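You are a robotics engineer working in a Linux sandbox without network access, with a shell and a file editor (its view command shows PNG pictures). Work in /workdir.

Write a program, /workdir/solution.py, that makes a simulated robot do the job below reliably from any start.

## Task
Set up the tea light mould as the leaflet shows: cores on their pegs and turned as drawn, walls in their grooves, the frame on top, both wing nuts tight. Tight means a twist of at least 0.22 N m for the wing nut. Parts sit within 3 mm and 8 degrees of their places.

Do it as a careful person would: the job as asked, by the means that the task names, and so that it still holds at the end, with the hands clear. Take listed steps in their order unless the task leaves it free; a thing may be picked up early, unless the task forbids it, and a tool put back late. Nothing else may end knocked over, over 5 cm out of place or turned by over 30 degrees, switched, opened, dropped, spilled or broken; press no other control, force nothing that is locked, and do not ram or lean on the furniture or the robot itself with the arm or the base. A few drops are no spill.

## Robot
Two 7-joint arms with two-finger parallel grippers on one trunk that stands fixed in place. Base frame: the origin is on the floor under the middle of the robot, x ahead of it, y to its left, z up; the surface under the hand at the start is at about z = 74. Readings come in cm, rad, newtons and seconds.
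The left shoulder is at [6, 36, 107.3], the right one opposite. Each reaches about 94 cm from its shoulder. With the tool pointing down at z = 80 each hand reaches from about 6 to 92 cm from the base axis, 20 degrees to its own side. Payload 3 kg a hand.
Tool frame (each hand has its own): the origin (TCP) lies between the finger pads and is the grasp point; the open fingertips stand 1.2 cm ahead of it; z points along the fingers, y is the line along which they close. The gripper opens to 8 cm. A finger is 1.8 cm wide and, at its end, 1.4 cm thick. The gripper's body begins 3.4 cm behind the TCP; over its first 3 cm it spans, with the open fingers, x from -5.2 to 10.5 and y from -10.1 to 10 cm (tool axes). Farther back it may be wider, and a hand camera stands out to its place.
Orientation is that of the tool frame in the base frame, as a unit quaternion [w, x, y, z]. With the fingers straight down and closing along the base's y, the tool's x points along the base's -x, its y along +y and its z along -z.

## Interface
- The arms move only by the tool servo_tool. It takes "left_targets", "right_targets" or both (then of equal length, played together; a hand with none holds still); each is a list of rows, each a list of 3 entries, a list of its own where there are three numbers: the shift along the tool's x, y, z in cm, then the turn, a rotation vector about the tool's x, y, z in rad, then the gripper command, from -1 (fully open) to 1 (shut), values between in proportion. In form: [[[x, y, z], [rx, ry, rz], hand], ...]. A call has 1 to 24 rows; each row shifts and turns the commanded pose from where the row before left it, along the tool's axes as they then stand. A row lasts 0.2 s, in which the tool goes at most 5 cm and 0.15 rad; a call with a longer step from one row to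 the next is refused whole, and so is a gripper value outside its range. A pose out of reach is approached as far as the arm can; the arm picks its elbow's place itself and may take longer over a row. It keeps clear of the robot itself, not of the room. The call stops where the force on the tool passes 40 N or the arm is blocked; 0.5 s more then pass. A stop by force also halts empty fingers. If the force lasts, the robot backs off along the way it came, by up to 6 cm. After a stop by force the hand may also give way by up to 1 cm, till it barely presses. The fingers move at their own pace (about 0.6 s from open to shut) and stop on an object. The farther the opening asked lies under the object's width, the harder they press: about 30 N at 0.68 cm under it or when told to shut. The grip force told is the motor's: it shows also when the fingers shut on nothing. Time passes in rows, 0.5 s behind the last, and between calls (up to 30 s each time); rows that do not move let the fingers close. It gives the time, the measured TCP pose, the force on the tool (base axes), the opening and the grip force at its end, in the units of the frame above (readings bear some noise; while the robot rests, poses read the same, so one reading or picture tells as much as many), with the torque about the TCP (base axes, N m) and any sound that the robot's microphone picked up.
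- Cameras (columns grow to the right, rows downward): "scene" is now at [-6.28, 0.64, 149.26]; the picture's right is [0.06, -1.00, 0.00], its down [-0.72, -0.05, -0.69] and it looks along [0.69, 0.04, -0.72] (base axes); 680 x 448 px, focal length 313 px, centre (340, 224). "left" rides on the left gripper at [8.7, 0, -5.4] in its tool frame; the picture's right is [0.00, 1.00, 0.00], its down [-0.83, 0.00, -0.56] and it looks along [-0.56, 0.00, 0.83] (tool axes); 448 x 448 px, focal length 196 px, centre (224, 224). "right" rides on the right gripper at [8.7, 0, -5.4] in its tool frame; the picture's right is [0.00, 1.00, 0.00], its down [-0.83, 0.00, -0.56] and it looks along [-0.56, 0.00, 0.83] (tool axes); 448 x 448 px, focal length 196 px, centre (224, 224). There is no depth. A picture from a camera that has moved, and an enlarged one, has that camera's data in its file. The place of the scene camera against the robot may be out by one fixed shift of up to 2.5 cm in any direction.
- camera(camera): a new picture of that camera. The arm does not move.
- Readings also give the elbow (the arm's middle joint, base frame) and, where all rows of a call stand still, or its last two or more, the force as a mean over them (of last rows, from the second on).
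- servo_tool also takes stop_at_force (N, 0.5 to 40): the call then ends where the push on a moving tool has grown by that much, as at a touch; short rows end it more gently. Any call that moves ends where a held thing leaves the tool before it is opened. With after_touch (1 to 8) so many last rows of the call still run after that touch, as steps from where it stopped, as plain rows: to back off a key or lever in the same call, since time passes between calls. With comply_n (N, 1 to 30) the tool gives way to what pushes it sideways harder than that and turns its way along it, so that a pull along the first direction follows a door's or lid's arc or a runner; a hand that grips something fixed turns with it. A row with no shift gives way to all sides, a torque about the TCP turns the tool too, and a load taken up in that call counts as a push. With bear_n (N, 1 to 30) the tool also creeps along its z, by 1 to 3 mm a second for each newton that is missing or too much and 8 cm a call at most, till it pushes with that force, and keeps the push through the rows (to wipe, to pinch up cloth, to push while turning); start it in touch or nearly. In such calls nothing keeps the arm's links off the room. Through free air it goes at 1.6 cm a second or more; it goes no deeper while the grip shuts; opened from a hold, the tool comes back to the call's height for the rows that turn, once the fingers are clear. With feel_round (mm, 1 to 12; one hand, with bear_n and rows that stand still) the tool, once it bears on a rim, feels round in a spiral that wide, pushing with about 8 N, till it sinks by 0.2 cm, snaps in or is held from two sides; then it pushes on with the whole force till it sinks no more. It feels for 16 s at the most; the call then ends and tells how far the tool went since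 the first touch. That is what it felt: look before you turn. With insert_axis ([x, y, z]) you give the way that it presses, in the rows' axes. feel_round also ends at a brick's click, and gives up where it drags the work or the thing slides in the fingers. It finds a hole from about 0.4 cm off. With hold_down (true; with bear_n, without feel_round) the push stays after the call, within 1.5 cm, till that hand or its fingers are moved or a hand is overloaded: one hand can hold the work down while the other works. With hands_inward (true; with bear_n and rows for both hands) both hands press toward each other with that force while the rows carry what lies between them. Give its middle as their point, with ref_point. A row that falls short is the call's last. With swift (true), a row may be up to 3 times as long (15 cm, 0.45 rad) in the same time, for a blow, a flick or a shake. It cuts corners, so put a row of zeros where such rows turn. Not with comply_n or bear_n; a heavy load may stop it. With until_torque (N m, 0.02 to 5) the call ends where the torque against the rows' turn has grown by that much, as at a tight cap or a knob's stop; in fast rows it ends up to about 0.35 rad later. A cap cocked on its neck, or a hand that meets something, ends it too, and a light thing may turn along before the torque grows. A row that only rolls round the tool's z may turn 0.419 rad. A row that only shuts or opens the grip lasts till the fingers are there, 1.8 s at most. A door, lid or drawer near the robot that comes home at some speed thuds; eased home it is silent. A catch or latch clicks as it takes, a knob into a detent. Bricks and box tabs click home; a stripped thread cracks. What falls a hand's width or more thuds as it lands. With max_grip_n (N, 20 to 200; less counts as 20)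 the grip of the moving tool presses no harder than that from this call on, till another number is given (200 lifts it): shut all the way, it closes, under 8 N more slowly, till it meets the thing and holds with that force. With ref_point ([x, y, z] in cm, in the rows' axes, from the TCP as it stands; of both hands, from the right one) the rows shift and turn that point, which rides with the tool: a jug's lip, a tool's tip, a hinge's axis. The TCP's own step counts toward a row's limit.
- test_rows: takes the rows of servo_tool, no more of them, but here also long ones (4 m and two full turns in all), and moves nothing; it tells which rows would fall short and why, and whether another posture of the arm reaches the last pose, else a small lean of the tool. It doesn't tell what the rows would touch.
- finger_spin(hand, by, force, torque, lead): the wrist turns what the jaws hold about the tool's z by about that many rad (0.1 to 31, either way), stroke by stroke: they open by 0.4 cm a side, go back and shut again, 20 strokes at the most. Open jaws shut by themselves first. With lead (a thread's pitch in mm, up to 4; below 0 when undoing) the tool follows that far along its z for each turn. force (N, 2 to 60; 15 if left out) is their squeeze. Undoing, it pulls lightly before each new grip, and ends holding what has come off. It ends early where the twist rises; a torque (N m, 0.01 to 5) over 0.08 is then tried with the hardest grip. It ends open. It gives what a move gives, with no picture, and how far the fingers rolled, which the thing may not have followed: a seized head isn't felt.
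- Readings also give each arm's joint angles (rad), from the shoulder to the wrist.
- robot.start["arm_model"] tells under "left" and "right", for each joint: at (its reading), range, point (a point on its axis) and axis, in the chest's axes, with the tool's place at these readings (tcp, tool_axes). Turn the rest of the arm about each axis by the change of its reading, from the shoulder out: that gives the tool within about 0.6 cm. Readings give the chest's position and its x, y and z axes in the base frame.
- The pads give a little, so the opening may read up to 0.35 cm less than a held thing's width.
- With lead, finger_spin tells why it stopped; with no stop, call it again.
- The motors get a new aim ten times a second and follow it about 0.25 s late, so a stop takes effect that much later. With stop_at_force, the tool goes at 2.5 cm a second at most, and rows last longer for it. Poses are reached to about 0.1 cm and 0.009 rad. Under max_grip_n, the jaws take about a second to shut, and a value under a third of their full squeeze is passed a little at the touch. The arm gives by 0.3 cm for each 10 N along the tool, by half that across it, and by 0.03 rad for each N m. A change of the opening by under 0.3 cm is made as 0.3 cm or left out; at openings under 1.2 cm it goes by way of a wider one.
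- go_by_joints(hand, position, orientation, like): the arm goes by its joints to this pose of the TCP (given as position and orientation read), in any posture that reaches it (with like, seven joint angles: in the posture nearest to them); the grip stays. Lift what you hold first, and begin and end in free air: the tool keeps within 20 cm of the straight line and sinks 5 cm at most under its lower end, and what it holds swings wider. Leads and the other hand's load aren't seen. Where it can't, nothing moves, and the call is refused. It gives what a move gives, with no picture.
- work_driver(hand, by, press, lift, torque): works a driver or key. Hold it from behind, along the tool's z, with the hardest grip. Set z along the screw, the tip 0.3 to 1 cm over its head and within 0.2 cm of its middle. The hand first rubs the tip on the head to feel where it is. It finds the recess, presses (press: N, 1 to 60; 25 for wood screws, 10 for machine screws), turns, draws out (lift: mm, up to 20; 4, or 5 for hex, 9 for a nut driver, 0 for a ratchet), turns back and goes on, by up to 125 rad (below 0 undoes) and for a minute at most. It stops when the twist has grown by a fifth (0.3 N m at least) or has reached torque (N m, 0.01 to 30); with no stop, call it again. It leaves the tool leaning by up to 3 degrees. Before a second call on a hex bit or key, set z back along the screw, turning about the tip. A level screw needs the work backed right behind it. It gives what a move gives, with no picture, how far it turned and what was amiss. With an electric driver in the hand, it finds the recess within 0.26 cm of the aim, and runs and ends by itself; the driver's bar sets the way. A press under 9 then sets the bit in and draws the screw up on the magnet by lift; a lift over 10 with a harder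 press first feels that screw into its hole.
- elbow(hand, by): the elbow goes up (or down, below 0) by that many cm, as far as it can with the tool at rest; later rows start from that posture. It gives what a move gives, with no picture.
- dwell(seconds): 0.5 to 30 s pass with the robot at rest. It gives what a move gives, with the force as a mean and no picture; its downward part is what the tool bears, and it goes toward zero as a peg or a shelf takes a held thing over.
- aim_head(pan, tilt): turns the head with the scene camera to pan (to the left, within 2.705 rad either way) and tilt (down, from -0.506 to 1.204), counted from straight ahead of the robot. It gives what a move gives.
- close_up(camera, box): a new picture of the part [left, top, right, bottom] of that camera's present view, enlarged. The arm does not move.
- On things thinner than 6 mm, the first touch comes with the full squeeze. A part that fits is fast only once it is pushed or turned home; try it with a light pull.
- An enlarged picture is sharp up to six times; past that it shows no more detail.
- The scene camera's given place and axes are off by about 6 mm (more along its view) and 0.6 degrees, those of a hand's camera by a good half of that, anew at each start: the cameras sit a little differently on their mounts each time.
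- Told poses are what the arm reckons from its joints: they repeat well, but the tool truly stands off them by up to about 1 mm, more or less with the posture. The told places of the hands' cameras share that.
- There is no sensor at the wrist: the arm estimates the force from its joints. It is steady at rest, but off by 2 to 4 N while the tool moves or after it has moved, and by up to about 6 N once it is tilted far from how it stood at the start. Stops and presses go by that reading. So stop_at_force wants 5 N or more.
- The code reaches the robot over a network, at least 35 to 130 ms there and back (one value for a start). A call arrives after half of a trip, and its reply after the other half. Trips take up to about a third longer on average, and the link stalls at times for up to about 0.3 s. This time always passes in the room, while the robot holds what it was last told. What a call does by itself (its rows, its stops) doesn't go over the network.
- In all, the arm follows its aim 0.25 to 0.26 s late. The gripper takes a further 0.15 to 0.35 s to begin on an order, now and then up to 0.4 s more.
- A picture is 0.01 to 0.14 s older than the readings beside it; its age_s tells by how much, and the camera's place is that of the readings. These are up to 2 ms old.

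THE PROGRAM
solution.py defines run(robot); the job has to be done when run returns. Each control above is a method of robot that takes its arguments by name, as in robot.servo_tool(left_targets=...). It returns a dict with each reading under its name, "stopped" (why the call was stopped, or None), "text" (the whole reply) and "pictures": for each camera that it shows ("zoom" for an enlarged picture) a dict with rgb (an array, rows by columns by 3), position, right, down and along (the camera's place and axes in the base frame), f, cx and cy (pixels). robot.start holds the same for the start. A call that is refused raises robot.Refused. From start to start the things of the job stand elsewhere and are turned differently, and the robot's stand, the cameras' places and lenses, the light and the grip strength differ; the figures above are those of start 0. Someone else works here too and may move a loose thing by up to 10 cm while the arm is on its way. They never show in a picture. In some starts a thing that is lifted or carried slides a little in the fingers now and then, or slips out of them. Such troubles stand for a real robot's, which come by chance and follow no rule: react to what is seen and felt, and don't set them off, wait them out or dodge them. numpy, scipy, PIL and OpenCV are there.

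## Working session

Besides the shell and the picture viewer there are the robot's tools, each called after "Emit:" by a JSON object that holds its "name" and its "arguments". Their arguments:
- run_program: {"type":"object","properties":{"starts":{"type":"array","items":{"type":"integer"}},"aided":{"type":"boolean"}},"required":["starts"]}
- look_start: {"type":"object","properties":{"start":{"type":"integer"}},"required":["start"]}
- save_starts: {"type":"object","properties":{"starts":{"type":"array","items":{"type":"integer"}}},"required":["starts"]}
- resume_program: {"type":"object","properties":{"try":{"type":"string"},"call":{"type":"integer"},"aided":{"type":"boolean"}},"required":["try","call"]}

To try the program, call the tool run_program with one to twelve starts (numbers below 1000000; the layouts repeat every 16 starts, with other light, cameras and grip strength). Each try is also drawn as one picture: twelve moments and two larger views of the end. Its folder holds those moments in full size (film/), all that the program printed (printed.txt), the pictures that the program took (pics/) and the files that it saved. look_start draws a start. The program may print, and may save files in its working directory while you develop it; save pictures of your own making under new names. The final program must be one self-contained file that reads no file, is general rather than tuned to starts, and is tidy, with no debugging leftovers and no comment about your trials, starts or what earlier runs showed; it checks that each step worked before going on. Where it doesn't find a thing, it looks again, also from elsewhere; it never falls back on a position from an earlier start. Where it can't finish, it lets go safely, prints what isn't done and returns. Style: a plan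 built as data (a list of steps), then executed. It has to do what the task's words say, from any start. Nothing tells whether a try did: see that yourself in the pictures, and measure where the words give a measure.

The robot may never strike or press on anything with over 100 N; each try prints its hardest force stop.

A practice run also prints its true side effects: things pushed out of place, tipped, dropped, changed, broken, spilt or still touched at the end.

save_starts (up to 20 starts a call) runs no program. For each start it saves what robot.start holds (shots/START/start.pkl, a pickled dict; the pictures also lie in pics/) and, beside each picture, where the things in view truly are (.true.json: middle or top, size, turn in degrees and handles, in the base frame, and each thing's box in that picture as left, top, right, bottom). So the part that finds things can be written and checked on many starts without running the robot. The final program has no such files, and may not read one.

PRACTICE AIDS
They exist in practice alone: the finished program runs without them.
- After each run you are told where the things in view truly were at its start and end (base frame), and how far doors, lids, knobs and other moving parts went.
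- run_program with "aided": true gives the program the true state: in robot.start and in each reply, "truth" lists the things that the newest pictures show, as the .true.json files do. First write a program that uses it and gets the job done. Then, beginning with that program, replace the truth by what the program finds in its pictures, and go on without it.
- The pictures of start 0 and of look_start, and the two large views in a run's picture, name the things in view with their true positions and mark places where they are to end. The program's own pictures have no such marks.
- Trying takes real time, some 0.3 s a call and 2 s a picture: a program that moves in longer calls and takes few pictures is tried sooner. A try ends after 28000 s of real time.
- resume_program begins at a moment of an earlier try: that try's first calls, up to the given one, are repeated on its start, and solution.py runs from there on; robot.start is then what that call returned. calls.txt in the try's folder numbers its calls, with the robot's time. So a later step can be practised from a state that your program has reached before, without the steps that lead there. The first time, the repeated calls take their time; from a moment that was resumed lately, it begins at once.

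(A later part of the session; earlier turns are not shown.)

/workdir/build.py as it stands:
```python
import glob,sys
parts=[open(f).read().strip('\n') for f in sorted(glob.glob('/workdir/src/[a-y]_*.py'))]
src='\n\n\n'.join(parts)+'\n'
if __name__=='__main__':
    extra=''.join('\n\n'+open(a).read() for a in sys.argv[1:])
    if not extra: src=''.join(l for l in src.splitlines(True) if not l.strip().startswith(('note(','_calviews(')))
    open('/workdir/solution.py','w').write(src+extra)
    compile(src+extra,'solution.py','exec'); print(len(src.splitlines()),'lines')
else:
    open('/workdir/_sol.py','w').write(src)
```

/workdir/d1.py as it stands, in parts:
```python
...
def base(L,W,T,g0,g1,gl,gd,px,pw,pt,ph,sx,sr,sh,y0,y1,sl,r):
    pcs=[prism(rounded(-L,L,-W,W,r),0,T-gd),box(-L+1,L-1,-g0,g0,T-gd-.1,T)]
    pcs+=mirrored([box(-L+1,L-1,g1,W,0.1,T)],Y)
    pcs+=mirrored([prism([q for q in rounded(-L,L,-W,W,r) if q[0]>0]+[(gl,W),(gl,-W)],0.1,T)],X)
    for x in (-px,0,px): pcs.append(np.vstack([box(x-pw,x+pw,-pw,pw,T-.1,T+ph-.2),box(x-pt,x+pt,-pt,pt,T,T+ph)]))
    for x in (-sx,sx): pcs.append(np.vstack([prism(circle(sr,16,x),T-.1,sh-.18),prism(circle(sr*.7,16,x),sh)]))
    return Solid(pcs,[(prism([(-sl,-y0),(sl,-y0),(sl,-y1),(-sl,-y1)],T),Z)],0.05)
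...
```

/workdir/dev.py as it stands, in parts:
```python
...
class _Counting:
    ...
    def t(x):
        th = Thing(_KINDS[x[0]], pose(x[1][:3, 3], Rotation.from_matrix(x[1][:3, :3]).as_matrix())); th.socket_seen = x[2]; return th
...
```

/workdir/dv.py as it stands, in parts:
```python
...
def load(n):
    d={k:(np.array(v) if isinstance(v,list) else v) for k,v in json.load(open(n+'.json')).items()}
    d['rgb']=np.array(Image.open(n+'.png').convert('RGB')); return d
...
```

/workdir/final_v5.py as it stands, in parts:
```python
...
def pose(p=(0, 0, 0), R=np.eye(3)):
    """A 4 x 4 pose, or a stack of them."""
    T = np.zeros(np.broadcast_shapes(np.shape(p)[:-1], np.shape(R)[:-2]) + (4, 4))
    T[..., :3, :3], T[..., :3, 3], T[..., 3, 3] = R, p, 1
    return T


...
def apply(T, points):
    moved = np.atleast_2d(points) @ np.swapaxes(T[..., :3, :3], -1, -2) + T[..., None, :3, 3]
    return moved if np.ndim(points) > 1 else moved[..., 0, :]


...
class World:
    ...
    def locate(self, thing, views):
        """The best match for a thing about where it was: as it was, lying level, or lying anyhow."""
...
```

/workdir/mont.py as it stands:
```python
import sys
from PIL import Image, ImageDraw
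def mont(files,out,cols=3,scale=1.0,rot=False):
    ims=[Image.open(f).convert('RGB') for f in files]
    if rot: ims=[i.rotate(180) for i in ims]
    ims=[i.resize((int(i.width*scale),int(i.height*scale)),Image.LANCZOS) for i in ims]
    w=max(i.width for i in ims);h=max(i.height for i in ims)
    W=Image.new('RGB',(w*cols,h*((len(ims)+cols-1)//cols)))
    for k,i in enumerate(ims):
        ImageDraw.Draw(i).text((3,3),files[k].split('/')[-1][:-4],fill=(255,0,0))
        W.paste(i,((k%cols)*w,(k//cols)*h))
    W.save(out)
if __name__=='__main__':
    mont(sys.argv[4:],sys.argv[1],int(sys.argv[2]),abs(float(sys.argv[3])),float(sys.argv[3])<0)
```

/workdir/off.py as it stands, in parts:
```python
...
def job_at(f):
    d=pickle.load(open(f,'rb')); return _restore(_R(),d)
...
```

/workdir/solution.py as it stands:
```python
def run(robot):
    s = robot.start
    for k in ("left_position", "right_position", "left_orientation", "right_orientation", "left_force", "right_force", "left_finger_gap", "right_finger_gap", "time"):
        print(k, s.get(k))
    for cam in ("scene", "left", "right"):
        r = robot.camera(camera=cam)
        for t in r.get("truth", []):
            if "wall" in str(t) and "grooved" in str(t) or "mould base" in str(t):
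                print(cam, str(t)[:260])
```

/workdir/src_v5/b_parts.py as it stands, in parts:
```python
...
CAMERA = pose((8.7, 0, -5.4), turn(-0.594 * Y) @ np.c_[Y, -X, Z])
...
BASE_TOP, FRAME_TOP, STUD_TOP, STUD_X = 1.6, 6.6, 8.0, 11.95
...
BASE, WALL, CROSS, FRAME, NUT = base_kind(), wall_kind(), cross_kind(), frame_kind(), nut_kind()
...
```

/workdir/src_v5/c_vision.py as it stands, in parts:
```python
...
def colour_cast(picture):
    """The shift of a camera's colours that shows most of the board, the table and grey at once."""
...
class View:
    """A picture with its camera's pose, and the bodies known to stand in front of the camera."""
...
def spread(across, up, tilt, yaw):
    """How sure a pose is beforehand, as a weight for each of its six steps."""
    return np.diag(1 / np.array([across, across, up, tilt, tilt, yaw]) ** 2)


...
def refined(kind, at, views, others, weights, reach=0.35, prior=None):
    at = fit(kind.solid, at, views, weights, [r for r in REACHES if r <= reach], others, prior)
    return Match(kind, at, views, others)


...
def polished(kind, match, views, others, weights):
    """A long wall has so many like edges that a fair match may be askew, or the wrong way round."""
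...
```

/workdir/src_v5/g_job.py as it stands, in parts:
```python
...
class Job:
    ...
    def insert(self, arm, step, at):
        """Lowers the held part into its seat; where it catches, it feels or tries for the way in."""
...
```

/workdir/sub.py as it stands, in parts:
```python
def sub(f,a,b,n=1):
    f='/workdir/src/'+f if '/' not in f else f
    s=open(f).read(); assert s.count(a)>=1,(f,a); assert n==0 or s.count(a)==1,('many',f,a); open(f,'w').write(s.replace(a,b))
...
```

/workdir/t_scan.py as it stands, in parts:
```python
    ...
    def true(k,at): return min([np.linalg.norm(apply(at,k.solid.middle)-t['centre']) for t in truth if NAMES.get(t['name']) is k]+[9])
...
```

```bash
cd /workdir && grep -n -A22 "def room" src/a_geometry.py | head -60; grep -n -A14 "def points" src/d_world.py; grep -n -A22 "def arrives_by_legs" src/e_arm.py; grep -n -A28 "def stretch" src/e_arm.py; sed -n '/^class Solid/,/def room/p' src/a_geometry.py | head -70
```

```text
182:    def room(self, poses, points, most=3.0):
183-        """How far the solid stays from the points at each of the poses, up to a limit."""
184-        room = np.full(len(poses), most)
185-        if len(poses):
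186-            middles = apply(poses, self.middle)
187-            low, high = middles.min(0) - self.radius - most, middles.max(0) + self.radius + most
188-            points = points[np.all((points > low) & (points < high), axis=1)].astype(np.float32)
189-        for first in range(0, len(poses), 100):
190-            local = apply(inverse(poses[first:first + 100]).astype(np.float32), points)
191-            near = np.ones(local.shape[:2], bool)
192-            for k in range(3):
193-                near &= (local[..., k] > self.low[k] - most) & (local[..., k] < self.high[k] + most)
194-            np.minimum.at(room, first + np.nonzero(near)[0], self.distance(local[near]))
195-        return room
196-
197-    def hides(self, eye, points, grow=0.0):
198-        """Which of the points lie behind the solid, seen from the eye."""
199-        hidden = np.zeros(len(points), bool)
200-        for q in self.planes:
201-            start = q[:, :3] @ eye + q[:, 3] - grow
202-            rate = (points - eye) @ q[:, :3].T
203-            cut = -start / np.where(np.abs(rate) < 1e-9, 1e-9, rate)
204-            enter = np.where(rate <= -1e-9, cut, 0).max(1)
21:    def points(self, but=()):
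22-        return np.vstack([t.skin for t in self.things(but)])
23-
24-    def seat(self, step):
25-        """Where a step's part belongs; for a cross wall, as the grooved walls stand."""
26-        seat = self.base.pose @ step.place
27-        walls = [t.pose for t in self.placed if t.kind is WALL]
28-        if step.kind is CROSS and len(walls) == 2:
29-            grooves = np.array([(x, 0.2, 4.5) for x in (-9, -3, 3, 9)])
30-            ends = [min(apply(at, grooves), key=lambda p: np.linalg.norm(p - seat[:3, 3])) for at in walls]
31-            ends = sorted(apply(inverse(seat), np.array(ends)) * (1, 1, 0), key=lambda p: p[1])
32-            seat = seat @ pose(np.mean(ends, axis=0), swing(Y, ends[1] - ends[0]))
33-        return seat
34-
35-    def on_mould(self, thing, base=None):
203:    def arrives_by_legs(self, way):
204-        """Like arrives, in short legs between which an elbow that has strayed far is brought back."""
205-        for leg in np.array_split(np.array(way), -(-len(way) // LEG)) if way else ():
206-            elbow = self.forward(self.solve(self.aim[None], margin=0)[0])[1][0, 3]
207-            if np.linalg.norm(elbow - self.readings[self.side + "_elbow"]) > MOST_STRAY:
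208-                note("  stray", self.side, self.aim[:3, 3], elbow, self.readings[self.side + "_elbow"], self.joints)
209-                self.straighten()
210-            if not self.arrives(leg):
211-                return False
212-        return True
213-
214-    def straighten(self):
215-        """Brings the elbow back on top, from where it has wandered, with the tool where it is."""
216-        q, reached = self.solve(self.aim[None], margin=0)
217-        count = int(np.abs(q[0] - self.joints).max() / 0.25 + 0.2) * reached[0]
218-        x, y, z, w = Rotation.from_matrix(self.aim[:3, :3]).as_quat().tolist()
219-        for like in np.linspace(self.joints, q[0], count + 1)[1:]:
220-            with contextlib.suppress(self.robot.Refused):
221-                self.call("go_by_joints", hand=self.side, position=self.aim[:3, 3].tolist(),
222-                          orientation=[w, x, y, z], like=like.tolist())
223-            self.check_load()
224-
225-    def press(self, force, rub=(), **options):
172:    def stretch(self, poses, **options):
173-        """One call's worth of poses; a small miss at their end is made up for once."""
174-        goal = poses[-1]
175-        for _ in range(2):
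176-            stopped = self.call("servo_tool", **self.rows([self.aim, *poses[1:]]), **options)["stopped"]
177-            distance, angle = apart(self.tool, goal)
178-            there = not stopped and distance < 0.3 and angle < 0.03
179-            self.aim = nudged(goal, 0.3 * difference(self.tool, goal)) if there else self.tool
180-            self.check_load()
181-            if there or stopped or distance > 2 or angle > 0.2:
182-                break
183-            poses = [self.aim, *between(self.aim, goal, 1.0, 0.1)]
184-        return stopped or (None if distance < 0.5 and angle < 0.05 else FELL_SHORT)
185-
186-    def check_load(self):
187-        if self.load is not None and self.gap < self.load.width - 0.7:
188-            thing, self.load = self.load.thing, None
189-            raise Lost(thing, "slipped out of the fingers")
190-
191-    def arrives(self, path, step=4.5, **options):
192-        """Moves through the poses, none of which should touch; tells whether the arm reached that far."""
193-        stopped = self.follow(path, step, **options)
194-        if stopped and stopped != FELL_SHORT:
195-            raise Trouble(f"a move of the {self.side} arm ended early: {stopped}")
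196-        return not stopped
197-
198-    def go(self, *path, **options):
199-        if not self.arrives(path, **options):
200-            self.missed.append(path[-1])
class Solid:
    """A union of convex pieces, with points along the edges that a camera can see.

    marks are closed outlines drawn on a face, given as (corners, the face's normal).
    """

    def __init__(self, pieces, marks=(), bevel=0.0, step=0.25):
        hulls = [ConvexHull(piece) for piece in pieces]
        self.pieces = [h.points[h.vertices] for h in hulls]
        self.planes = [np.unique(h.equations.round(6), axis=0) for h in hulls]
        self.corners = np.vstack(self.pieces)
        self.low, self.high = self.corners.min(0), self.corners.max(0)
        self.middle = (self.low + self.high) / 2
        self.radius = np.linalg.norm(self.corners - self.middle, axis=1).max()
        rows = []
        for h in hulls:
            for i, neighbours in enumerate(h.neighbors):
                for j in neighbours[neighbours > i]:
                    n1, n2 = h.equations[i, :3], h.equations[j, :3]
                    if n1 @ n2 < 0.9999:
                        a, b = h.points[np.intersect1d(h.simplices[i], h.simplices[j])]
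                        cut = bevel * (max(abs(n1[2]), abs(n2[2])) > 0.99)
                        rows += [np.r_[p, unit(b - a), n1, n2, cut] for p in spaced(a, b, step)]
        rows = np.array(rows)
        out = np.ones(len(rows), bool)
        for n in (rows[:, 6:9], rows[:, 9:12]):
            out &= self.distance(rows[:, :3] + 0.02 * n) > 0.005
        rows = list(rows[out])
        for corners, n in marks:
            for a, b in zip(corners, np.roll(corners, 1, axis=0)):
                rows += [np.r_[p, unit(b - a), n, n, -1] for p in spaced(a, b, step)]
        rows = np.array(rows)
        self.p, self.t, self.n1, self.n2 = np.split(rows[:, :12], 4, axis=1)
        self.bevel = np.maximum(rows[:, 12], 0)
        self.marked = rows[:, 12] < 0
        self.sharp = (np.sum(self.n1 * self.n2, axis=1) < 0.5) | self.marked
        faces = [spaced(p, c, 4 * step) for h in hulls for a, b, c in h.points[h.simplices]
                 for p in spaced(a, b, 4 * step)]
        skin = np.vstack([thinned(np.vstack([self.corners, self.p]), 1.5 * step),
                          thinned(np.vstack(faces), 4 * step)])
        self.skin = skin[self.distance(skin) > -0.01]

    def distance(self, points):
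        """A lower bound of the distance from the solid, below zero inside."""
        return np.min([(points @ q[:, :3].T + q[:, 3]).max(-1) for q in self.planes], axis=0)

    def room(self, poses, points, most=3.0):
```

```bash
cd /workdir && cp final_v5.py solution.py && md5sum solution.py; grep -n -E "grooved wall (left|right)|STEP (back|front)" runs/057_start657/log.txt | cut -c1-170; cat off.py | head -60; sed -n '/def load_cp\|def checkpoint\|cp{/,+12p' dev.py | head -50
```

```text
58228fbc57040c4bd0d036a893ca0dab  solution.py
102: 753 STEP back wall in its groove cp 416
106: 788   move grooved wall left cost 5.1 w1.20 tilt 15>15 home grasp [ 0.68  0.   -0.29]
111: 807   move grooved wall left cost 2.3 w1.17 tilt 15>16 home grasp [ 0.69 -0.06 -0.32]
120: 849 STEP front wall in its groove cp 486
122: 867   move grooved wall right cost 2.9 w1.20 tilt 0>0 home grasp [0.  0.  4.8]
127: 884   move grooved wall right cost 1.0 w1.17 tilt 0>1 home grasp [0.04 0.11 4.84]
import build, pickle, numpy as np, glob, json, sys, time, os
src=open('/workdir/_sol.py').read()
exec(src)
_d=open('/workdir/dev.py').read()
exec(_d[_d.index('_KINDS = '):])
from PIL import Image
np.set_printoptions(precision=2,suppress=True,linewidth=200)
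def note(*a): print(*a)
class _R: pass
def job_at(f):
    d=pickle.load(open(f,'rb')); return _restore(_R(),d)
def unslim(vs):
    out=[]
    for d in vs:
        v=View.__new__(View); v.__dict__.update(d); v.rgb=v.rgb.astype(np.float32); v.bodies=[(globals()[s],T) for s,T in v.bodies]; v.drawn={}; out.append(v)
    return out
def shot(f):
    d=pickle.load(open(f,'rb')); W=World(); _load_world(W,d['world']); return _KINDS[d['kind']],d['at'],unslim(d['views']),W
def overlay(kind,at,views,others=()):
    ims=[]
    for v in views:
        im=v.rgb.astype(np.uint8).copy(); e=Edges(v,kind.solid,at,0.1,others); uv=v.project(e.p)[0]
        for (a,b),s in zip(uv,e.support): cv2.circle(im,(int(a*16),int(b*16)),14,(0,255,0) if s>.5 else (255,0,0),-1,cv2.LINE_AA,4)
        ims.append(cv2.resize(im,(448,448)))
    return np.hstack(ims)
```

```bash
cd /workdir && sed -n '/^class Thing/,/^$/p;/^class Load/,/^$/p' src/*.py | head -50; grep -n -A16 "def skin" src/b_parts.py src/d_world.py | head -40; grep -n -A20 "    def call" src/e_arm.py; grep -n -A24 "    def follow" src/e_arm.py
```

```text
class Thing:
    """Something of a known kind at a pose in the room."""

class Load:
    """A thing in a hand: grasp is the tool's pose in the thing's own axes."""

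144:    def call(self, name, **arguments):
145-        reply = getattr(self.robot, name)(**arguments)
146-        self.readings.update(reply)
147-        if self.load is not None:
148-            self.load.thing.pose = self.tool @ inverse(self.load.grasp)
149-        return reply
150-
151-    def rows(self, poses):
152-        steps = [inverse(A) @ B for A, B in zip(poses, poses[1:])]
153-        return {self.side + "_targets": [[T[:3, 3].tolist(), turn_vector(T[:3, :3]).tolist(), self.order]
154-                                         for T in steps]}
155-
156-    def can_follow(self, path):
157-        some = np.unique(np.linspace(0, len(path) - 1, 25).round().astype(int))
158-        reply = self.robot.test_rows(**self.rows([path[k] for k in some]))
159-        return "row" not in str(reply.get(self.side + " hand would fall short"))
160-
161-    def follow(self, path, step=4.5, **options):
162-        """Moves through the poses; tells why it stopped early, if it did."""
163-        poses = [self.aim]
164-        for goal in path:
161:    def follow(self, path, step=4.5, **options):
162-        """Moves through the poses; tells why it stopped early, if it did."""
163-        poses = [self.aim]
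164-        for goal in path:
165-            poses += between(poses[-1], goal, step, 0.135 if self.load is None else 0.1)
166-        for first in range(0, len(poses) - 1, 24):
167-            stopped = self.stretch(poses[first:first + 25], **options)
168-            if stopped:
169-                return stopped
170-        return None
171-
172-    def stretch(self, poses, **options):
173-        """One call's worth of poses; a small miss at their end is made up for once."""
174-        goal = poses[-1]
175-        for _ in range(2):
176-            stopped = self.call("servo_tool", **self.rows([self.aim, *poses[1:]]), **options)["stopped"]
177-            distance, angle = apart(self.tool, goal)
178-            there = not stopped and distance < 0.3 and angle < 0.03
179-            self.aim = nudged(goal, 0.3 * difference(self.tool, goal)) if there else self.tool
180-            self.check_load()
181-            if there or stopped or distance > 2 or angle > 0.2:
182-                break
183-            poses = [self.aim, *between(self.aim, goal, 1.0, 0.1)]
184-        return stopped or (None if distance < 0.5 and angle < 0.05 else FELL_SHORT)
185-
```

```bash
cd /workdir && python3 build.py dev.py dev_run.py >/dev/null && cp solution.py /tmp/devbuild.py && cp final_v5.py solution.py && cat > /tmp/r705.py <<'EOF'
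from off import *
job=job_at('runs/057_start657/cp486.pkl'); W=job.world; P=job.planner; arm=job.arms[0]
def tool_of(n):
    d=json.load(open(f'runs/058_start705/pics/{n}_zoom.json'))
    return d
for n in (399,407,413):
    d=tool_of(n); print(n,d)
print(W.base.pose[:3,3], [ (t.kind.name,t.middle) for t in W.loose])
print(CAMERA)
sk=W.base.skin; print(sk[sk[:,2]>80])
EOF
PYTHONPATH=.:$PYTHONPATH python3 /tmp/r705.py 2>&1 | cut -c1-400 | head -30; md5sum solution.py; grep -n -A14 "^class Thing" src/b_parts.py src/d_world.py | cut -c1-150; grep -n -B2 -A6 "skin" src/b_parts.py | cut -c1-150 | head -30
```

```text
399 {'position': [42.16, -26.04, 88.89], 'right': [-0.5232, -0.8522, 0.0039], 'down': [-0.7035, 0.4344, 0.5625], 'along': [-0.4811, 0.2915, -0.8268], 'f': 267.1, 'cx': 222.0, 'cy': 217.9, 'age_s': 0.022}
407 {'position': [46.61, -26.02, 90.39], 'right': [-0.5219, -0.853, -0.0048], 'down': [-0.7056, 0.4286, 0.5644], 'along': [-0.4794, 0.2979, -0.8254], 'f': 224.1, 'cx': 221.7, 'cy': 192.0, 'age_s': 0.025}
413 {'position': [47.79, 18.29, 90.85], 'right': [0.9999, 0.007, 0.0118], 'down': [-0.0007, -0.8359, 0.5489], 'along': [0.0136, -0.5488, -0.8358], 'f': 224.1, 'cx': 221.1, 'cy': 192.0, 'age_s': 0.022}
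[51.36  9.68 74.82] [('cross wall', array([ 43.98, -11.52,  76.79])), ('cross wall', array([59.48, 27.39, 76.78])), ('cross wall', array([33.08, 31.57, 76.04])), ('cross wall', array([60.55, -2.06, 76.8 ])), ('clamp frame', array([63.22, 45.96, 75.3 ])), ('grooved wall', array([ 40.03, -24.55,  77.04])), ('wing nut', array([49.27, 50.12, 75.49])), ('wing nut', array([67.55,  1.93, 75.49]))]
[[ 0.   -0.83 -0.56  8.7 ]
 [ 1.    0.    0.    0.  ]
 [ 0.   -0.56  0.83 -5.4 ]
 [ 0.    0.    0.    1.  ]]
[[51.21 21.9  80.31]
 [51.21 21.9  80.55]
 [51.21 21.9  81.05]
 [51.21 21.9  81.29]
 [51.21 21.9  81.79]
 [51.21 21.9  82.03]
 [51.04 21.74 82.65]
 [51.13 21.7  82.83]
 [51.33 21.93 80.31]
 [51.33 21.93 80.55]
 [51.33 21.93 81.05]
 [51.32 21.93 81.29]
 [51.32 21.93 81.79]
 [51.32 21.93 82.03]
 [51.32 21.92 82.65]
 [51.32 21.83 82.83]
 [51.21 21.35 80.3 ]
 [51.21 21.35 80.55]
 [51.21 21.35 81.05]
 [51.21 21.35 81.29]
 [51.21 21.35 81.79]
 [51.21 21.35 82.03]
58228fbc57040c4bd0d036a893ca0dab  solution.py
79-            outlook = solid.distance(apply(tools, CAMERA[:3, 3]))
80-            costs = costs + 2 * np.maximum(0, 4 - outlook)
81:            free = (PALM.room(tools, solid.skin, 0.5) > 0.3) & (outlook > 2)
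82-            for T in finger_poses(tools, widths + 0.5):
83:                free &= FINGER.room(T, solid.skin, 0.5) > 0
84-            self.grasps, self.widths, self.costs = tools[free], widths[free], costs[free]
85-            turns = np.vstack([R @ self.alike[:, :3, :3] for R in self.rests])
86-            turns = turns[np.unique(turns[:, 2].round(2), axis=0, return_index=True)[1]]
87-            self.set_downs = sorted(turns, key=self.upset)
88-
89-    def upset(self, R):
```

```bash
cd /workdir && sed -n '/    def vacant/,$p' src/d_world.py | sed -n 1,150p; grep -n -A26 "^def tracked" src/c_vision.py; grep -n -A26 "^class Match" src/c_vision.py;  grep -n -A16 "^def best_variant" src/c_vision.py
```

```text
    def vacant(self, kind, at, more):
        """Whether a thing of the kind could lie there beside those known."""
        pivot = apply(at, kind.pivot)
        points = np.vstack([t.skin for t in self.things() + more])
        at = shifted(at, np.outer((0, 0.8), Z))
        twins = [t for t in self.things() + more if t.kind is kind and np.linalg.norm(t.middle - pivot) < 1.8]
        return not twins and kind.solid.room(at, points).max() > -0.4
364:def tracked(kind, at, views, others, weights, moves=(), enough=0.84):
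365-    """The match of a thing that should be near the pose.
366-
367-    If that is poor, the moves give other starts, from the best pose so far and from the given one.
368-    """
369-    best = max((refined(kind, at, views, others, weights, reach) for reach in (0.17, 0.5)),
370-               key=lambda m: m.edges)
371-    for origin, move in itertools.product((best.pose, at), moves):
372-        if best.edges < enough:
373-            match = refined(kind, move @ origin, views, others, weights, 0.25)
374-            best = match if match.edges > best.edges + 0.03 else best
375-    return best
376-
377-
378-def strays(axes, steps):
379-    """Moves in the room by the steps, which are shifts and turns in the given axes, least first."""
380-    steps = sorted(steps, key=np.count_nonzero)
381-    return [axes @ pose(step[:3], turn(step[3:])) @ inverse(axes) for step in steps if any(step)]
382-
383-
384-def polished(kind, match, views, others, weights):
385-    """A long wall has so many like edges that a fair match may be askew, or the wrong way round."""
386-    for _ in range(3 * (kind is WALL)):
387-        if match.edges < 0.84:
388-            steps = [way * step for step in np.diag((0.35, 0.3, 0.3, 0.12, 0.025, 0.025)) for way in (1, -1)]
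389-            starts = [match.pose] + [move @ match.pose for move in strays(match.pose @ pose(kind.pivot), steps)]
390-            best = max((refined(kind, at @ side, views, others, weights, 0.25) for at in starts
250:class Match:
251-    """How well a kind at a pose agrees with the views."""
252-
253-    def __init__(self, kind, at, views, others=()):
254-        self.pose = at
255-        support, marks, filled = [], [], []
256-        for view in views:
257-            e = Edges(view, kind.solid, at, 0.1, others)
258-            support.append(e.support)
259-            marks.append(e.support[e.marked])
260-            inner = e.p[e.outline] - e.m[e.outline] * np.maximum(0.12, 1.5 / e.scale[e.outline, None])
261-            filled.append(view.sample(view.mask(kind.colour), inner))
262-        support, marks, filled = (np.concatenate(v) for v in (support, marks, filled))
263-        self.edges = support.sum() / (len(support) + 10)
264-        self.colour = filled.sum() / (len(filled) + 5)
265-        self.evidence = np.sum(support - 0.4) + 4 * np.sum(marks - 0.5)
266-        self.marks = marks.sum() / (len(marks) + 3)
267-        self.score = self.edges * (0.5 + 0.5 * max(self.colour, 0.6 * kind.shiny))
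268-
269-
270-def outline_slopes(view, colour, things, near, step):
271-    """Maps of the rims of a colour's patches that the known things leave unexplained.
272-
273-    The first holds the rim's outward normal as a complex number. Where the colour tells nothing, in
274-    front of known things of that colour, the second holds the squared normal of any edge.
275-    """
276-    mask = cv2.morphologyEx(view.mask(colour).astype(np.float32), cv2.MORPH_OPEN, np.ones((3, 3)))
398:def best_variant(kind, at, views, others, like):
399-    """Of the poses with this outline, the one whose details the views bear out.
400-
401-    Where they do not tell, it is the one most like the given pose.
402-    """
403-    matches = [Match(kind, at @ v, views, others) for v in kind.alike]
404-    return max(matches, key=lambda m: m.evidence - apart(m.pose, like)[1])
405-
406-
407-def stripe_shown(at, views):
408-    """How much orange the views show where a base at the pose has the stripe that marks its front."""
409-    spots = apply(at, lattice(4, 0.6, 0, step=0.2) + STRIPE.mean(0))
410-    return np.mean([view.sample(view.mask("orange"), spots) for view in views])
```

```bash
cd /workdir/runs/058_start705/pics && python3 ../../../mont.py /tmp/m705.png 6 0.5 $(for n in 298 303 306 311 314 319 376 380 384 388 392 396; do echo ${n}_zoom.png; done); cd /workdir; sed -n '/^class Kind/,/def upset/p' src/b_parts.py | head -48; grep -n -A14 "^def wall\|^def grooved" src/b_parts.py; grep -n "WALL" src/b_parts.py
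```

```text
class Kind:
    """A sort of thing: its shape and colour, how it may lie and how it may be held.

    alike are the turns about its pivot that leave its outline as it is, and fits those of them
    that also leave it fit for its place. plain is its shape without what is sunk or slender.
    """

    def __init__(self, name, colour, solid, holds=(), alike=(), fits=(), pivot=None, plain=None,
                 movable=True, shiny=False):
        self.name, self.colour, self.solid, self.shiny = name, colour, solid, shiny
        self.plain = solid if plain is None else Solid([plain])
        self.pivot = solid.middle if pivot is None else np.asarray(pivot, float)
        self.alike, self.fits = self.group(alike), self.group(fits)
        self.variants = self.alike[distinct(self.alike[:, :3, :3], self.fits[:, :3, :3], 0.1)]
        self.rests = self.stable_rests() if movable else [np.eye(3)]
        if holds:
            tools, widths, costs = (np.array(v) for v in zip(*holds))
            outlook = solid.distance(apply(tools, CAMERA[:3, 3]))
            costs = costs + 2 * np.maximum(0, 4 - outlook)
            free = (PALM.room(tools, solid.skin, 0.5) > 0.3) & (outlook > 2)
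            for T in finger_poses(tools, widths + 0.5):
                free &= FINGER.room(T, solid.skin, 0.5) > 0
            self.grasps, self.widths, self.costs = tools[free], widths[free], costs[free]
            turns = np.vstack([R @ self.alike[:, :3, :3] for R in self.rests])
            turns = turns[np.unique(turns[:, 2].round(2), axis=0, return_index=True)[1]]
            self.set_downs = sorted(turns, key=self.upset)

    def upset(self, R):
175:def wall_kind():
176-    cuts = [-10.5] + [x + side for x in (-9, -3, 3, 9) for side in (-0.55, 0.55)] + [10.5]
177-    pieces = [box(-10.5, 10.5, -0.6, 0.2, 0, 4.5)]
178-    pieces += [box(a, b, -0.6, 0.6, 0, 4.5) for a, b in zip(cuts[::2], cuts[1::2])]
179-    holds = grasps(Y, (0, 0, 2.25), 1.2, (2.25, 2), (-0.3, 0.05, 0.8), (0, 1.2))
180-    holds += grasps(Z, (0, 0, 2.25), 4.5, (0.6, 2), (-0.2, 0.3), cost=1)
181-    for x in (-6, 6):
182-        holds += grasps(Y, (x, 0, 2.25), 1.2, (2.25, 2), (-0.3, 0.05, 0.8), cost=3)
183-        holds += grasps(Z, (x, 0, 2.25), 4.5, (0.6, 2), (-0.2, 0.3), (0, 1.2), cost=3)
184-    return Kind("grooved wall", "grey", Solid(pieces, bevel=0.05), holds, [np.pi * Z, np.pi * Y],
185-                [np.pi * Y], plain=np.vstack(pieces))
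186-
187-
188-def cross_kind():
189-    solid = Solid([box(-0.5, 0.5, -2.85, 2.85, 0, 4)], bevel=0.06, step=0.15)
250:BASE, WALL, CROSS, FRAME, NUT = base_kind(), wall_kind(), cross_kind(), frame_kind(), nut_kind()
```

View /tmp/m705.png

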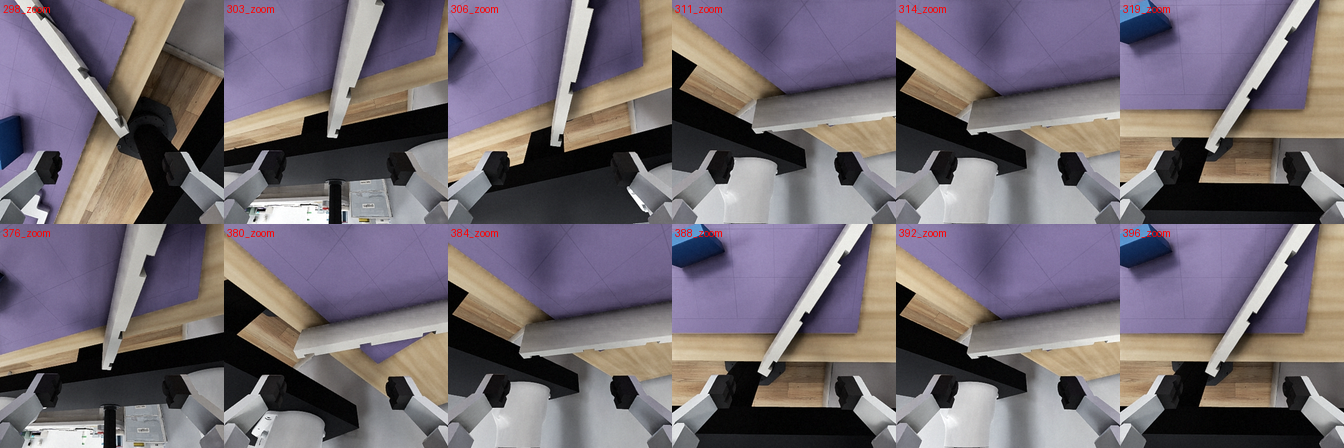

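```bash
cd /workdir && sed -n 384,396p src/c_vision.py; grep -n -A42 "    def locate(" src/d_world.py; grep -n -A34 "    def scan(" src/d_world.py; grep -n -A14 "    def view" src/e_arm.py; sed -n '/^class View/,/def project/p' src/c_vision.py; grep -n "polished" src/*.py
```

```text
def polished(kind, match, views, others, weights):
    """A long wall has so many like edges that a fair match may be askew, or the wrong way round."""
    for _ in range(3 * (kind is WALL)):
        if match.edges < 0.84:
            steps = [way * step for step in np.diag((0.35, 0.3, 0.3, 0.12, 0.025, 0.025)) for way in (1, -1)]
            starts = [match.pose] + [move @ match.pose for move in strays(match.pose @ pose(kind.pivot), steps)]
            best = max((refined(kind, at @ side, views, others, weights, 0.25) for at in starts
                        for side in kind.variants), key=lambda m: m.edges)
            if best.edges < match.edges + 0.02:
                break
            match = best
    return match

162:    def locate(self, thing, views):
163-        """The best match for a thing about where it was: as it was, lying level, or lying anyhow."""
164-        kind, known, near = thing.kind, self.things([thing]), thing.middle
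165-        others, long = self.bodies([thing]), kind.solid.radius > 5
166-        step, free = 0.4 if long else 0.25, spread(2, 1, 0.5, 1)
167-
168-        def best(poses):
169-            matches = [refined(kind, at, views, others, free) for at in poses]
170-            return max(matches, key=lambda m: m.score - max(0, self.sunk(thing, m.pose) - 0.25))
171-
172-        def slopes(cell):
173-            return [outline_slopes(v, kind.colour, known, near, cell) for v in views]
174-
175-        starts = [at for at, _ in self.rest_search(kind, near, 3, step, views, slopes(step), 4)]
176-        match = best([thing.pose] + starts)
177-        if match.score < 0.62 or self.sunk(thing, match.pose) > 0.25:
178-            starts.append(match.pose)
179-            for width, count, cell in ((3.0, 1500, 0.7), (1.2, 800, 0.4), (0.4, 400, 0.25)):
180-                cell *= 1.4 if long else 1
181-                poses = np.vstack([starts] + [jostled(kind, at, width, count // len(starts)) for at in starts])
182-                offsets = lattice(*[(1 + (width > 2)) * cell] * 3, step=cell)
183-                scores = sweep(kind.plain, poses, offsets, views, slopes(cell))
184-                starts = [at for at, _ in best_poses(kind, poses, offsets, scores, 10)]
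185-            match = best([match.pose, *starts, *shifted(thing.pose, lattice(0.8, 0.8, 0, step=0.4))])
186-        match = best_variant(kind, match.pose, views, others, thing.pose)
187-        match = polished(kind, refined(kind, match.pose, views, others, free, 0.17), views, others, free)
188-        hover = self.headroom(apply(match.pose, kind.solid.corners)).min()
189-        for at, weights in ((self.laid(kind, match.pose), ON_BOARD),
190-                            (shifted(match.pose, -hover * Z), spread(1, 0.01, 0.1, 0.1))):
191-            if mismatch(kind, at, match.pose) < 0.45:
192-                resting = refined(kind, at, views, others, weights, 0.17)
193-                if resting.edges > match.edges - 0.06:
194-                    return resting
195-        return match
196-
197-    def locate_fitted(self, step, thing, views):
198-        """The best match for a part in its place; for a nut, at any heading and height on its stud."""
199-        stud, others = self.seat(step)[:2, 3], self.bodies([thing])
200-        if step.kind is not NUT:
201-            weights = spread(0.2, 0.2, 0.03, 0.02)
202-            return polished(step.kind, tracked(step.kind, thing.pose, views, others, weights), views, others, weights)
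203-        starts = [pose(np.r_[stud, BOARD_TOP + FRAME_TOP + height], turn(k * np.pi / 6 * Z))
204-                  for height in (0.1, 0.6) for k in range(6)]
144:    def scan(self, kind, count, views, margin, before=()):
145-        """Up to so many things of the kind that wide views show and the known ones leave unexplained.
146-
147-        One of those that were there before is kept if it is found where it was.
148-        """
149-        slopes = [outline_slopes(v, kind.colour, self.things(), self.board.middle, 0.45) for v in views]
150-        found = [(1.5 * self.merit(kind, t.pose, views, slopes), t) for t in before]
151-        for at in self.outlines(kind, views, slopes, margin):
152-            new = all(mismatch(kind, at, t.pose) > 1.2 for _, t in found)
153-            if len(found) < 2 * count + 10 and new and self.vacant(kind, at, []):
154-                at = fit(kind.plain, at, views, spread(1, 0.1, 0.01, 1), (0.6, 0.45, 0.3), self.bodies())
155-                found.append((self.merit(kind, at, views, slopes), Thing(kind, at)))
156-        things = []
157-        for merit, thing in sorted(found, key=lambda f: -f[0]):
158-            if merit > 0.03 and len(things) < count and self.vacant(kind, thing.pose, things):
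159-                things.append(thing)
160-        return things
161-
162-    def locate(self, thing, views):
163-        """The best match for a thing about where it was: as it was, lying level, or lying anyhow."""
164-        kind, known, near = thing.kind, self.things([thing]), thing.middle
165-        others, long = self.bodies([thing]), kind.solid.radius > 5
166-        step, free = 0.4 if long else 0.25, spread(2, 1, 0.5, 1)
167-
168-        def best(poses):
169-            matches = [refined(kind, at, views, others, free) for at in poses]
170-            return max(matches, key=lambda m: m.score - max(0, self.sunk(thing, m.pose) - 0.25))
171-
172-        def slopes(cell):
173-            return [outline_slopes(v, kind.colour, known, near, cell) for v in views]
174-
175-        starts = [at for at, _ in self.rest_search(kind, near, 3, step, views, slopes(step), 4)]
176-        match = best([thing.pose] + starts)
177-        if match.score < 0.62 or self.sunk(thing, match.pose) > 0.25:
178-            starts.append(match.pose)
252:    def view(self, about=None, radius=0.0):
253-        """The hand camera's picture, or its enlarged part that shows a ball."""
254-        if about is None:
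255-            picture = self.call("camera", camera=self.side)["pictures"][self.side]
256-        else:
257-            local = apply(inverse(self.tool @ CAMERA @ self.mount), about)
258-            scale = CAMERA_FOCUS / max(local[2], 1.0)
259-            half = np.clip(radius * scale * np.linalg.norm(local) / max(local[2], 1.0), 38, CAMERA_SIZE / 2)
260-            u, v = np.clip(CAMERA_SIZE / 2 + scale * local[:2], half, CAMERA_SIZE - half)
261-            frame = [int(u - half), int(v - half), int(u + half), int(v + half)]
262-            picture = self.call("close_up", camera=self.side, box=frame)["pictures"]["zoom"]
263-        return View(picture, self.cast, self.mount, self.bodies)
class View:
    """A picture with its camera's pose, and the bodies known to stand in front of the camera."""

    def __init__(self, picture, cast, mount=np.eye(4), bodies=()):
        self.rgb = np.asarray(picture["rgb"], np.float32)
        axes = np.c_[picture["right"], picture["down"], picture["along"]]
        self.told = pose(picture["position"], Rotation.from_matrix(axes).as_matrix())
        self.pose = self.told @ mount
        self.f, self.centre = picture["f"], np.array([picture["cx"], picture["cy"]]) - 0.5
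        self.size = np.array(self.rgb.shape[1::-1])
        self.bodies = list(bodies)
        self.blurs, self.drawn = {}, {}
        smooth = self.blurred(0.7)
        colours = chroma(smooth) - np.float32(cast)
        self.shade = np.argmin([np.sum((colours - np.float32(s[1:])) ** 2, -1) for s in SHADES], axis=0)
        self.shade[smooth.min(-1) > 240] = [s[0] for s in SHADES].index("grey")
        self.lit = smooth.max(-1) > 25

    @property
    def eye(self):
        return self.pose[:3, 3]

    def blurred(self, sigma):
        sigma = 2 ** (round(2 * np.log2(sigma)) / 2)
        if sigma not in self.blurs:
            self.blurs[sigma] = cv2.GaussianBlur(self.rgb, (0, 0), sigma)
        return self.blurs[sigma]

    def mask(self, colour):
        return np.array([s[0] == colour for s in SHADES])[self.shade] & self.lit

    def project(self, points):
src/c_vision.py:384:def polished(kind, match, views, others, weights):
src/d_world.py:187:        match = polished(kind, refined(kind, match.pose, views, others, free, 0.17), views, others, free)
src/d_world.py:202:            return polished(step.kind, tracked(step.kind, thing.pose, views, others, weights), views, others, weights)
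```

```bash
cd /workdir && cat > /tmp/e.py <<'EOF'
from sub import sub
sub('src/d_world.py', """        match = polished(kind, refined(kind, match.pose, views, others, free, 0.17), views, others, free)
""", """        match = polished(kind, refined(kind, match.pose, views, others, free, 0.17), views, others, free)
        match = slid(kind, match, views, others, free)
""")
sub('src/c_vision.py', """def best_variant(kind, at, views, others, like):
""", '''def slid(kind, match, views, others, weights):
    """A long wall also fits fairly when it is off by one groove; the right pose explains the most."""
    if kind is not WALL or match.edges > 0.84:
        return match
    others_way = [refined(kind, match.pose @ pose(x * X) @ side, views, others, weights, 0.25)
                  for x in (-GROOVE_STEP, GROOVE_STEP) for side in kind.variants]
    best = max(others_way, key=lambda m: m.evidence)
    return best if best.evidence > match.evidence and best.edges > match.edges + 0.03 else match


def best_variant(kind, at, views, others, like):
'''.replace('others_way','shifts'))
EOF
cat sub.py | head -12; grep -n "STUD_X.*=" src/b_parts.py; PYTHONPATH=.:$PYTHONPATH python3 /tmp/e.py; grep -n "^def slid" -A10 src/c_vision.py
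```

```text
def sub(f,a,b,n=1):
    f='/workdir/src/'+f if '/' not in f else f
    s=open(f).read(); assert s.count(a)>=1,(f,a); assert n==0 or s.count(a)==1,('many',f,a); open(f,'w').write(s.replace(a,b))
def swap(f, a, b, new):
    f = '/workdir/src/' + f; s = open(f).read(); i = s.index(a); j = s.index(b, i) if b else len(s)
    open(f, 'w').write(s[:i] + new + s[j:])
32:BASE_TOP, FRAME_TOP, STUD_TOP, STUD_X = 1.6, 6.6, 8.0, 11.95
398:def slid(kind, match, views, others, weights):
399-    """A long wall also fits fairly when it is off by one groove; the right pose explains the most."""
400-    if kind is not WALL or match.edges > 0.84:
401-        return match
402-    shifts = [refined(kind, match.pose @ pose(x * X) @ side, views, others, weights, 0.25)
403-                  for x in (-GROOVE_STEP, GROOVE_STEP) for side in kind.variants]
404-    best = max(shifts, key=lambda m: m.evidence)
405-    return best if best.evidence > match.evidence and best.edges > match.edges + 0.03 else match
406-
407-
408-def best_variant(kind, at, views, others, like):
```

```bash
cd /workdir && cat > /tmp/e.py <<'EOF'
from sub import sub
sub('c_vision.py', """    shifts = [refined(kind, match.pose @ pose(x * X) @ side, views, others, weights, 0.25)
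                  for x in""", """    shifts = [refined(kind, match.pose @ pose(x * X) @ side, views, others, weights, 0.25)
              for x in""")
sub('b_parts.py', "BASE_TOP, FRAME_TOP, STUD_TOP, STUD_X = 1.6, 6.6, 8.0, 11.95\n", "BASE_TOP, FRAME_TOP, STUD_TOP, STUD_X = 1.6, 6.6, 8.0, 11.95\nGROOVE_STEP = 6.0\n")
EOF
PYTHONPATH=.:$PYTHONPATH python3 /tmp/e.py; cat build.py | head -30; cat > /tmp/r705.py <<'EOF'
from off import *
job=job_at('runs/057_start657/cp486.pkl'); W=job.world; arm=job.arms[0]
def V(n,run='058_start705'):
    d=json.load(open(f'runs/{run}/pics/{n}_zoom.json')); d['rgb']=np.array(Image.open(f'runs/{run}/pics/{n}_zoom.png').convert('RGB'))
    return View(d,cast)
d=json.load(open('runs/058_start705/pics/000_left.json')); d['rgb']=np.array(Image.open('runs/058_start705/pics/000_left.png').convert('RGB')); cast=colour_cast(d)
wall=[t for t in W.loose if t.kind is WALL][0]; true=wall.pose.copy()
print(true[:3,3],true[:3,0])
for a,b in ((298,303),(306,311),(314,319),(376,380),(384,388),(392,396)):
    views=[V(a),V(b)]
    sgn=-1 if true[0,0]>0 else 1
    wall.pose=true@pose(sgn*6*X)
    m0=refined(WALL,wall.pose,views,(),spread(2,1,.5,1)); m1=refined(WALL,true,views,(),spread(2,1,.5,1))
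    m=W.locate(wall,views)
    print(a,b,'wrong e%.2f ev%.0f'%(m0.edges,m0.evidence),'true e%.2f ev%.0f'%(m1.edges,m1.evidence),'-> e%.2f'%m.edges,apply(m.pose,WALL.pivot))
EOF
python3 build.py dev.py dev_run.py >/dev/null; cp final_v5.py solution.py; PYTHONPATH=.:$PYTHONPATH python3 /tmp/r705.py 2>&1 | cut -c1-300 | tail; md5sum solution.py
```

```text
import glob,sys
parts=[open(f).read().strip('\n') for f in sorted(glob.glob('/workdir/src/[a-y]_*.py'))]
src='\n\n\n'.join(parts)+'\n'
if __name__=='__main__':
    extra=''.join('\n\n'+open(a).read() for a in sys.argv[1:])
    if not extra: src=''.join(l for l in src.splitlines(True) if not l.strip().startswith(('note(','_calviews(')))
    open('/workdir/solution.py','w').write(src+extra)
    compile(src+extra,'solution.py','exec'); print(len(src.splitlines()),'lines')
else:
    open('/workdir/_sol.py','w').write(src)
[ 40.03 -24.55  74.79] [-0.85  0.52  0.  ]
298 303 wrong e0.59 ev156 true e0.80 ev245 -> e0.76 [ 40.41 -25.15  76.63]
306 311 wrong e0.61 ev163 true e0.85 ev262 -> e0.85 [ 39.8  -24.78  76.85]
314 319 wrong e0.62 ev210 true e0.87 ev343 -> e0.82 [ 40.11 -24.87  76.92]
376 380 wrong e0.56 ev141 true e0.75 ev234 -> e0.70 [ 39.95 -24.64  77.13]
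384 388 wrong e0.61 ev193 true e0.87 ev334 -> e0.81 [ 40.16 -24.91  76.93]
392 396 wrong e0.62 ev210 true e0.88 ev344 -> e0.83 [ 40.15 -24.88  76.92]
58228fbc57040c4bd0d036a893ca0dab  solution.py
```

```bash
cd /workdir; cat > /tmp/pre.py <<'EOF'
import sys,glob,os
sys.path.insert(0,'/workdir')
from mont import mont
def before(run,k,n):
    fs=sorted(glob.glob(f'/workdir/runs/{run}/pics/*.png'),key=lambda f:int(os.path.basename(f).split('_')[0]))
    idx=[i for i,f in enumerate(fs) if 'zoom' not in f and 'zoom' in fs[i-1] and i>8]
    return fs[idx[k]-n:idx[k]], [os.path.basename(fs[i]) for i in idx]
if __name__=='__main__':
    out=[]
    for a in sys.argv[3:]:
        run,k=a.split(':'); f,i=before(run,int(k),int(sys.argv[1])); out+=f; print(run,i)
    mont(out,'/tmp/m.png',int(sys.argv[1]),float(sys.argv[2]))
EOF
python3 /tmp/pre.py 7 0.45 058_start707:0 058_start707:1 058_start707:2 058_start711:0
```

```text
058_start707 ['490_left.png', '619_left.png', '753_left.png']
058_start707 ['490_left.png', '619_left.png', '753_left.png']
058_start707 ['490_left.png', '619_left.png', '753_left.png']
058_start711 ['442_left.png']
```

View /tmp/m.png

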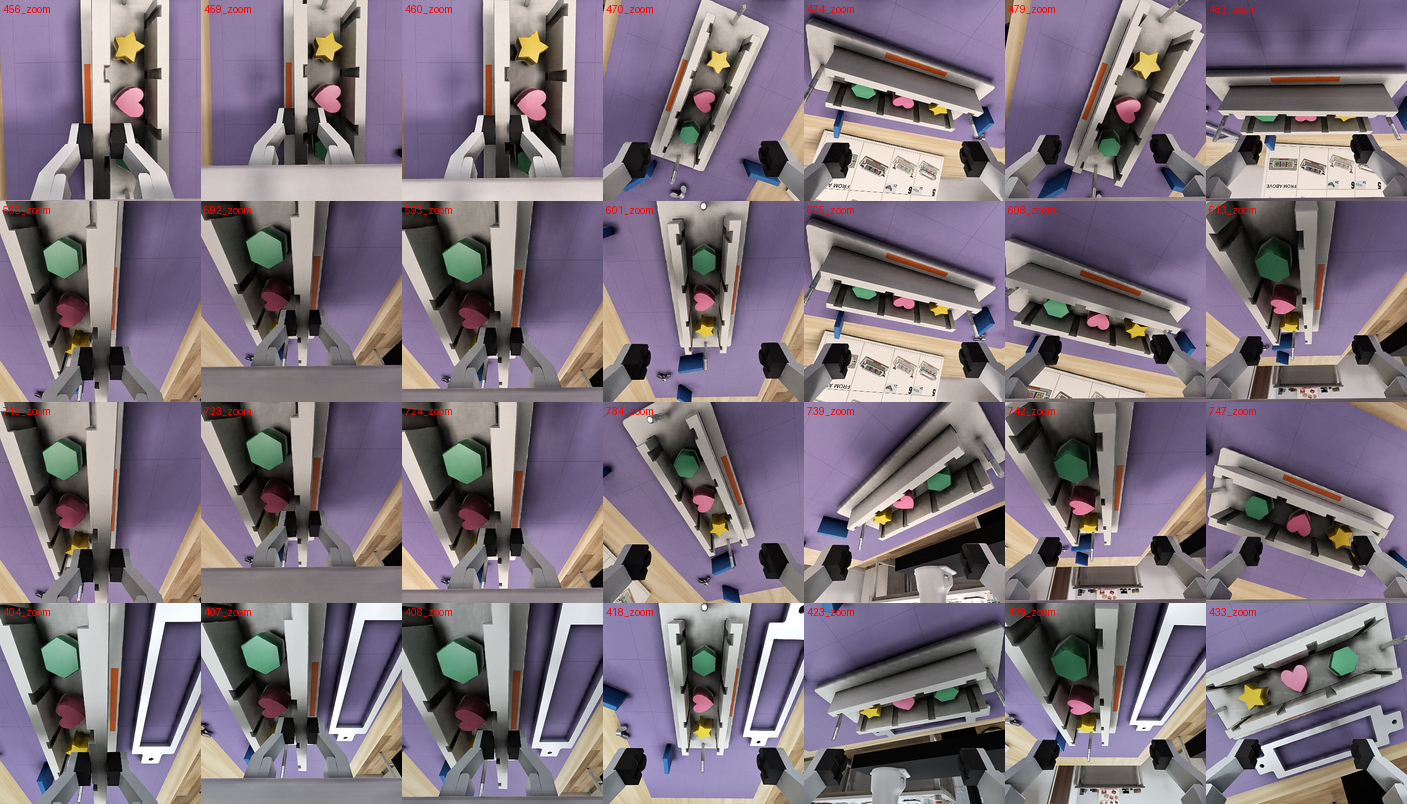

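```bash
cd /workdir && python3 /tmp/pre.py 7 0.45 058_start710:0 058_start710:1 && grep -n -v -E "servo_tool$|test_rows$|close_up$|camera$|go_by_joints$" runs/058_start710/calls.txt | head; grep -n -E " camera" runs/058_start710/calls.txt | tr '\n' ';'
```

```text
058_start710 ['425_left.png', '785_left.png', '1412_left.png', '1498_left.png', '1892_left.png']
058_start710 ['425_left.png', '785_left.png', '1412_left.png', '1498_left.png', '1892_left.png']
3:3 2.8 s camera;8:8 5.9 s camera;11:11 7.9 s camera;16:16 12.1 s camera;19:19 14.1 s camera;385:385 531.5 s camera;388:388 533.4 s camera;393:393 538.0 s camera;396:396 540.7 s camera;732:732 1039.8 s camera;735:735 1042.5 s camera;741:741 1048.9 s camera;744:744 1051.6 s camera;1347:1347 1906.9 s camera;1350:1350 1908.9 s camera;1355:1355 1913.7 s camera;1358:1358 1915.7 s camera;1432:1432 2012.3 s camera;1435:1435 2014.3 s camera;1440:1440 2019.6 s camera;1443:1443 2022.4 s camera;1821:1821 2655.9 s camera;1824:1824 2658.7 s camera;1830:1830 2665.2 s camera;1833:1833 2667.9 s camera;
```

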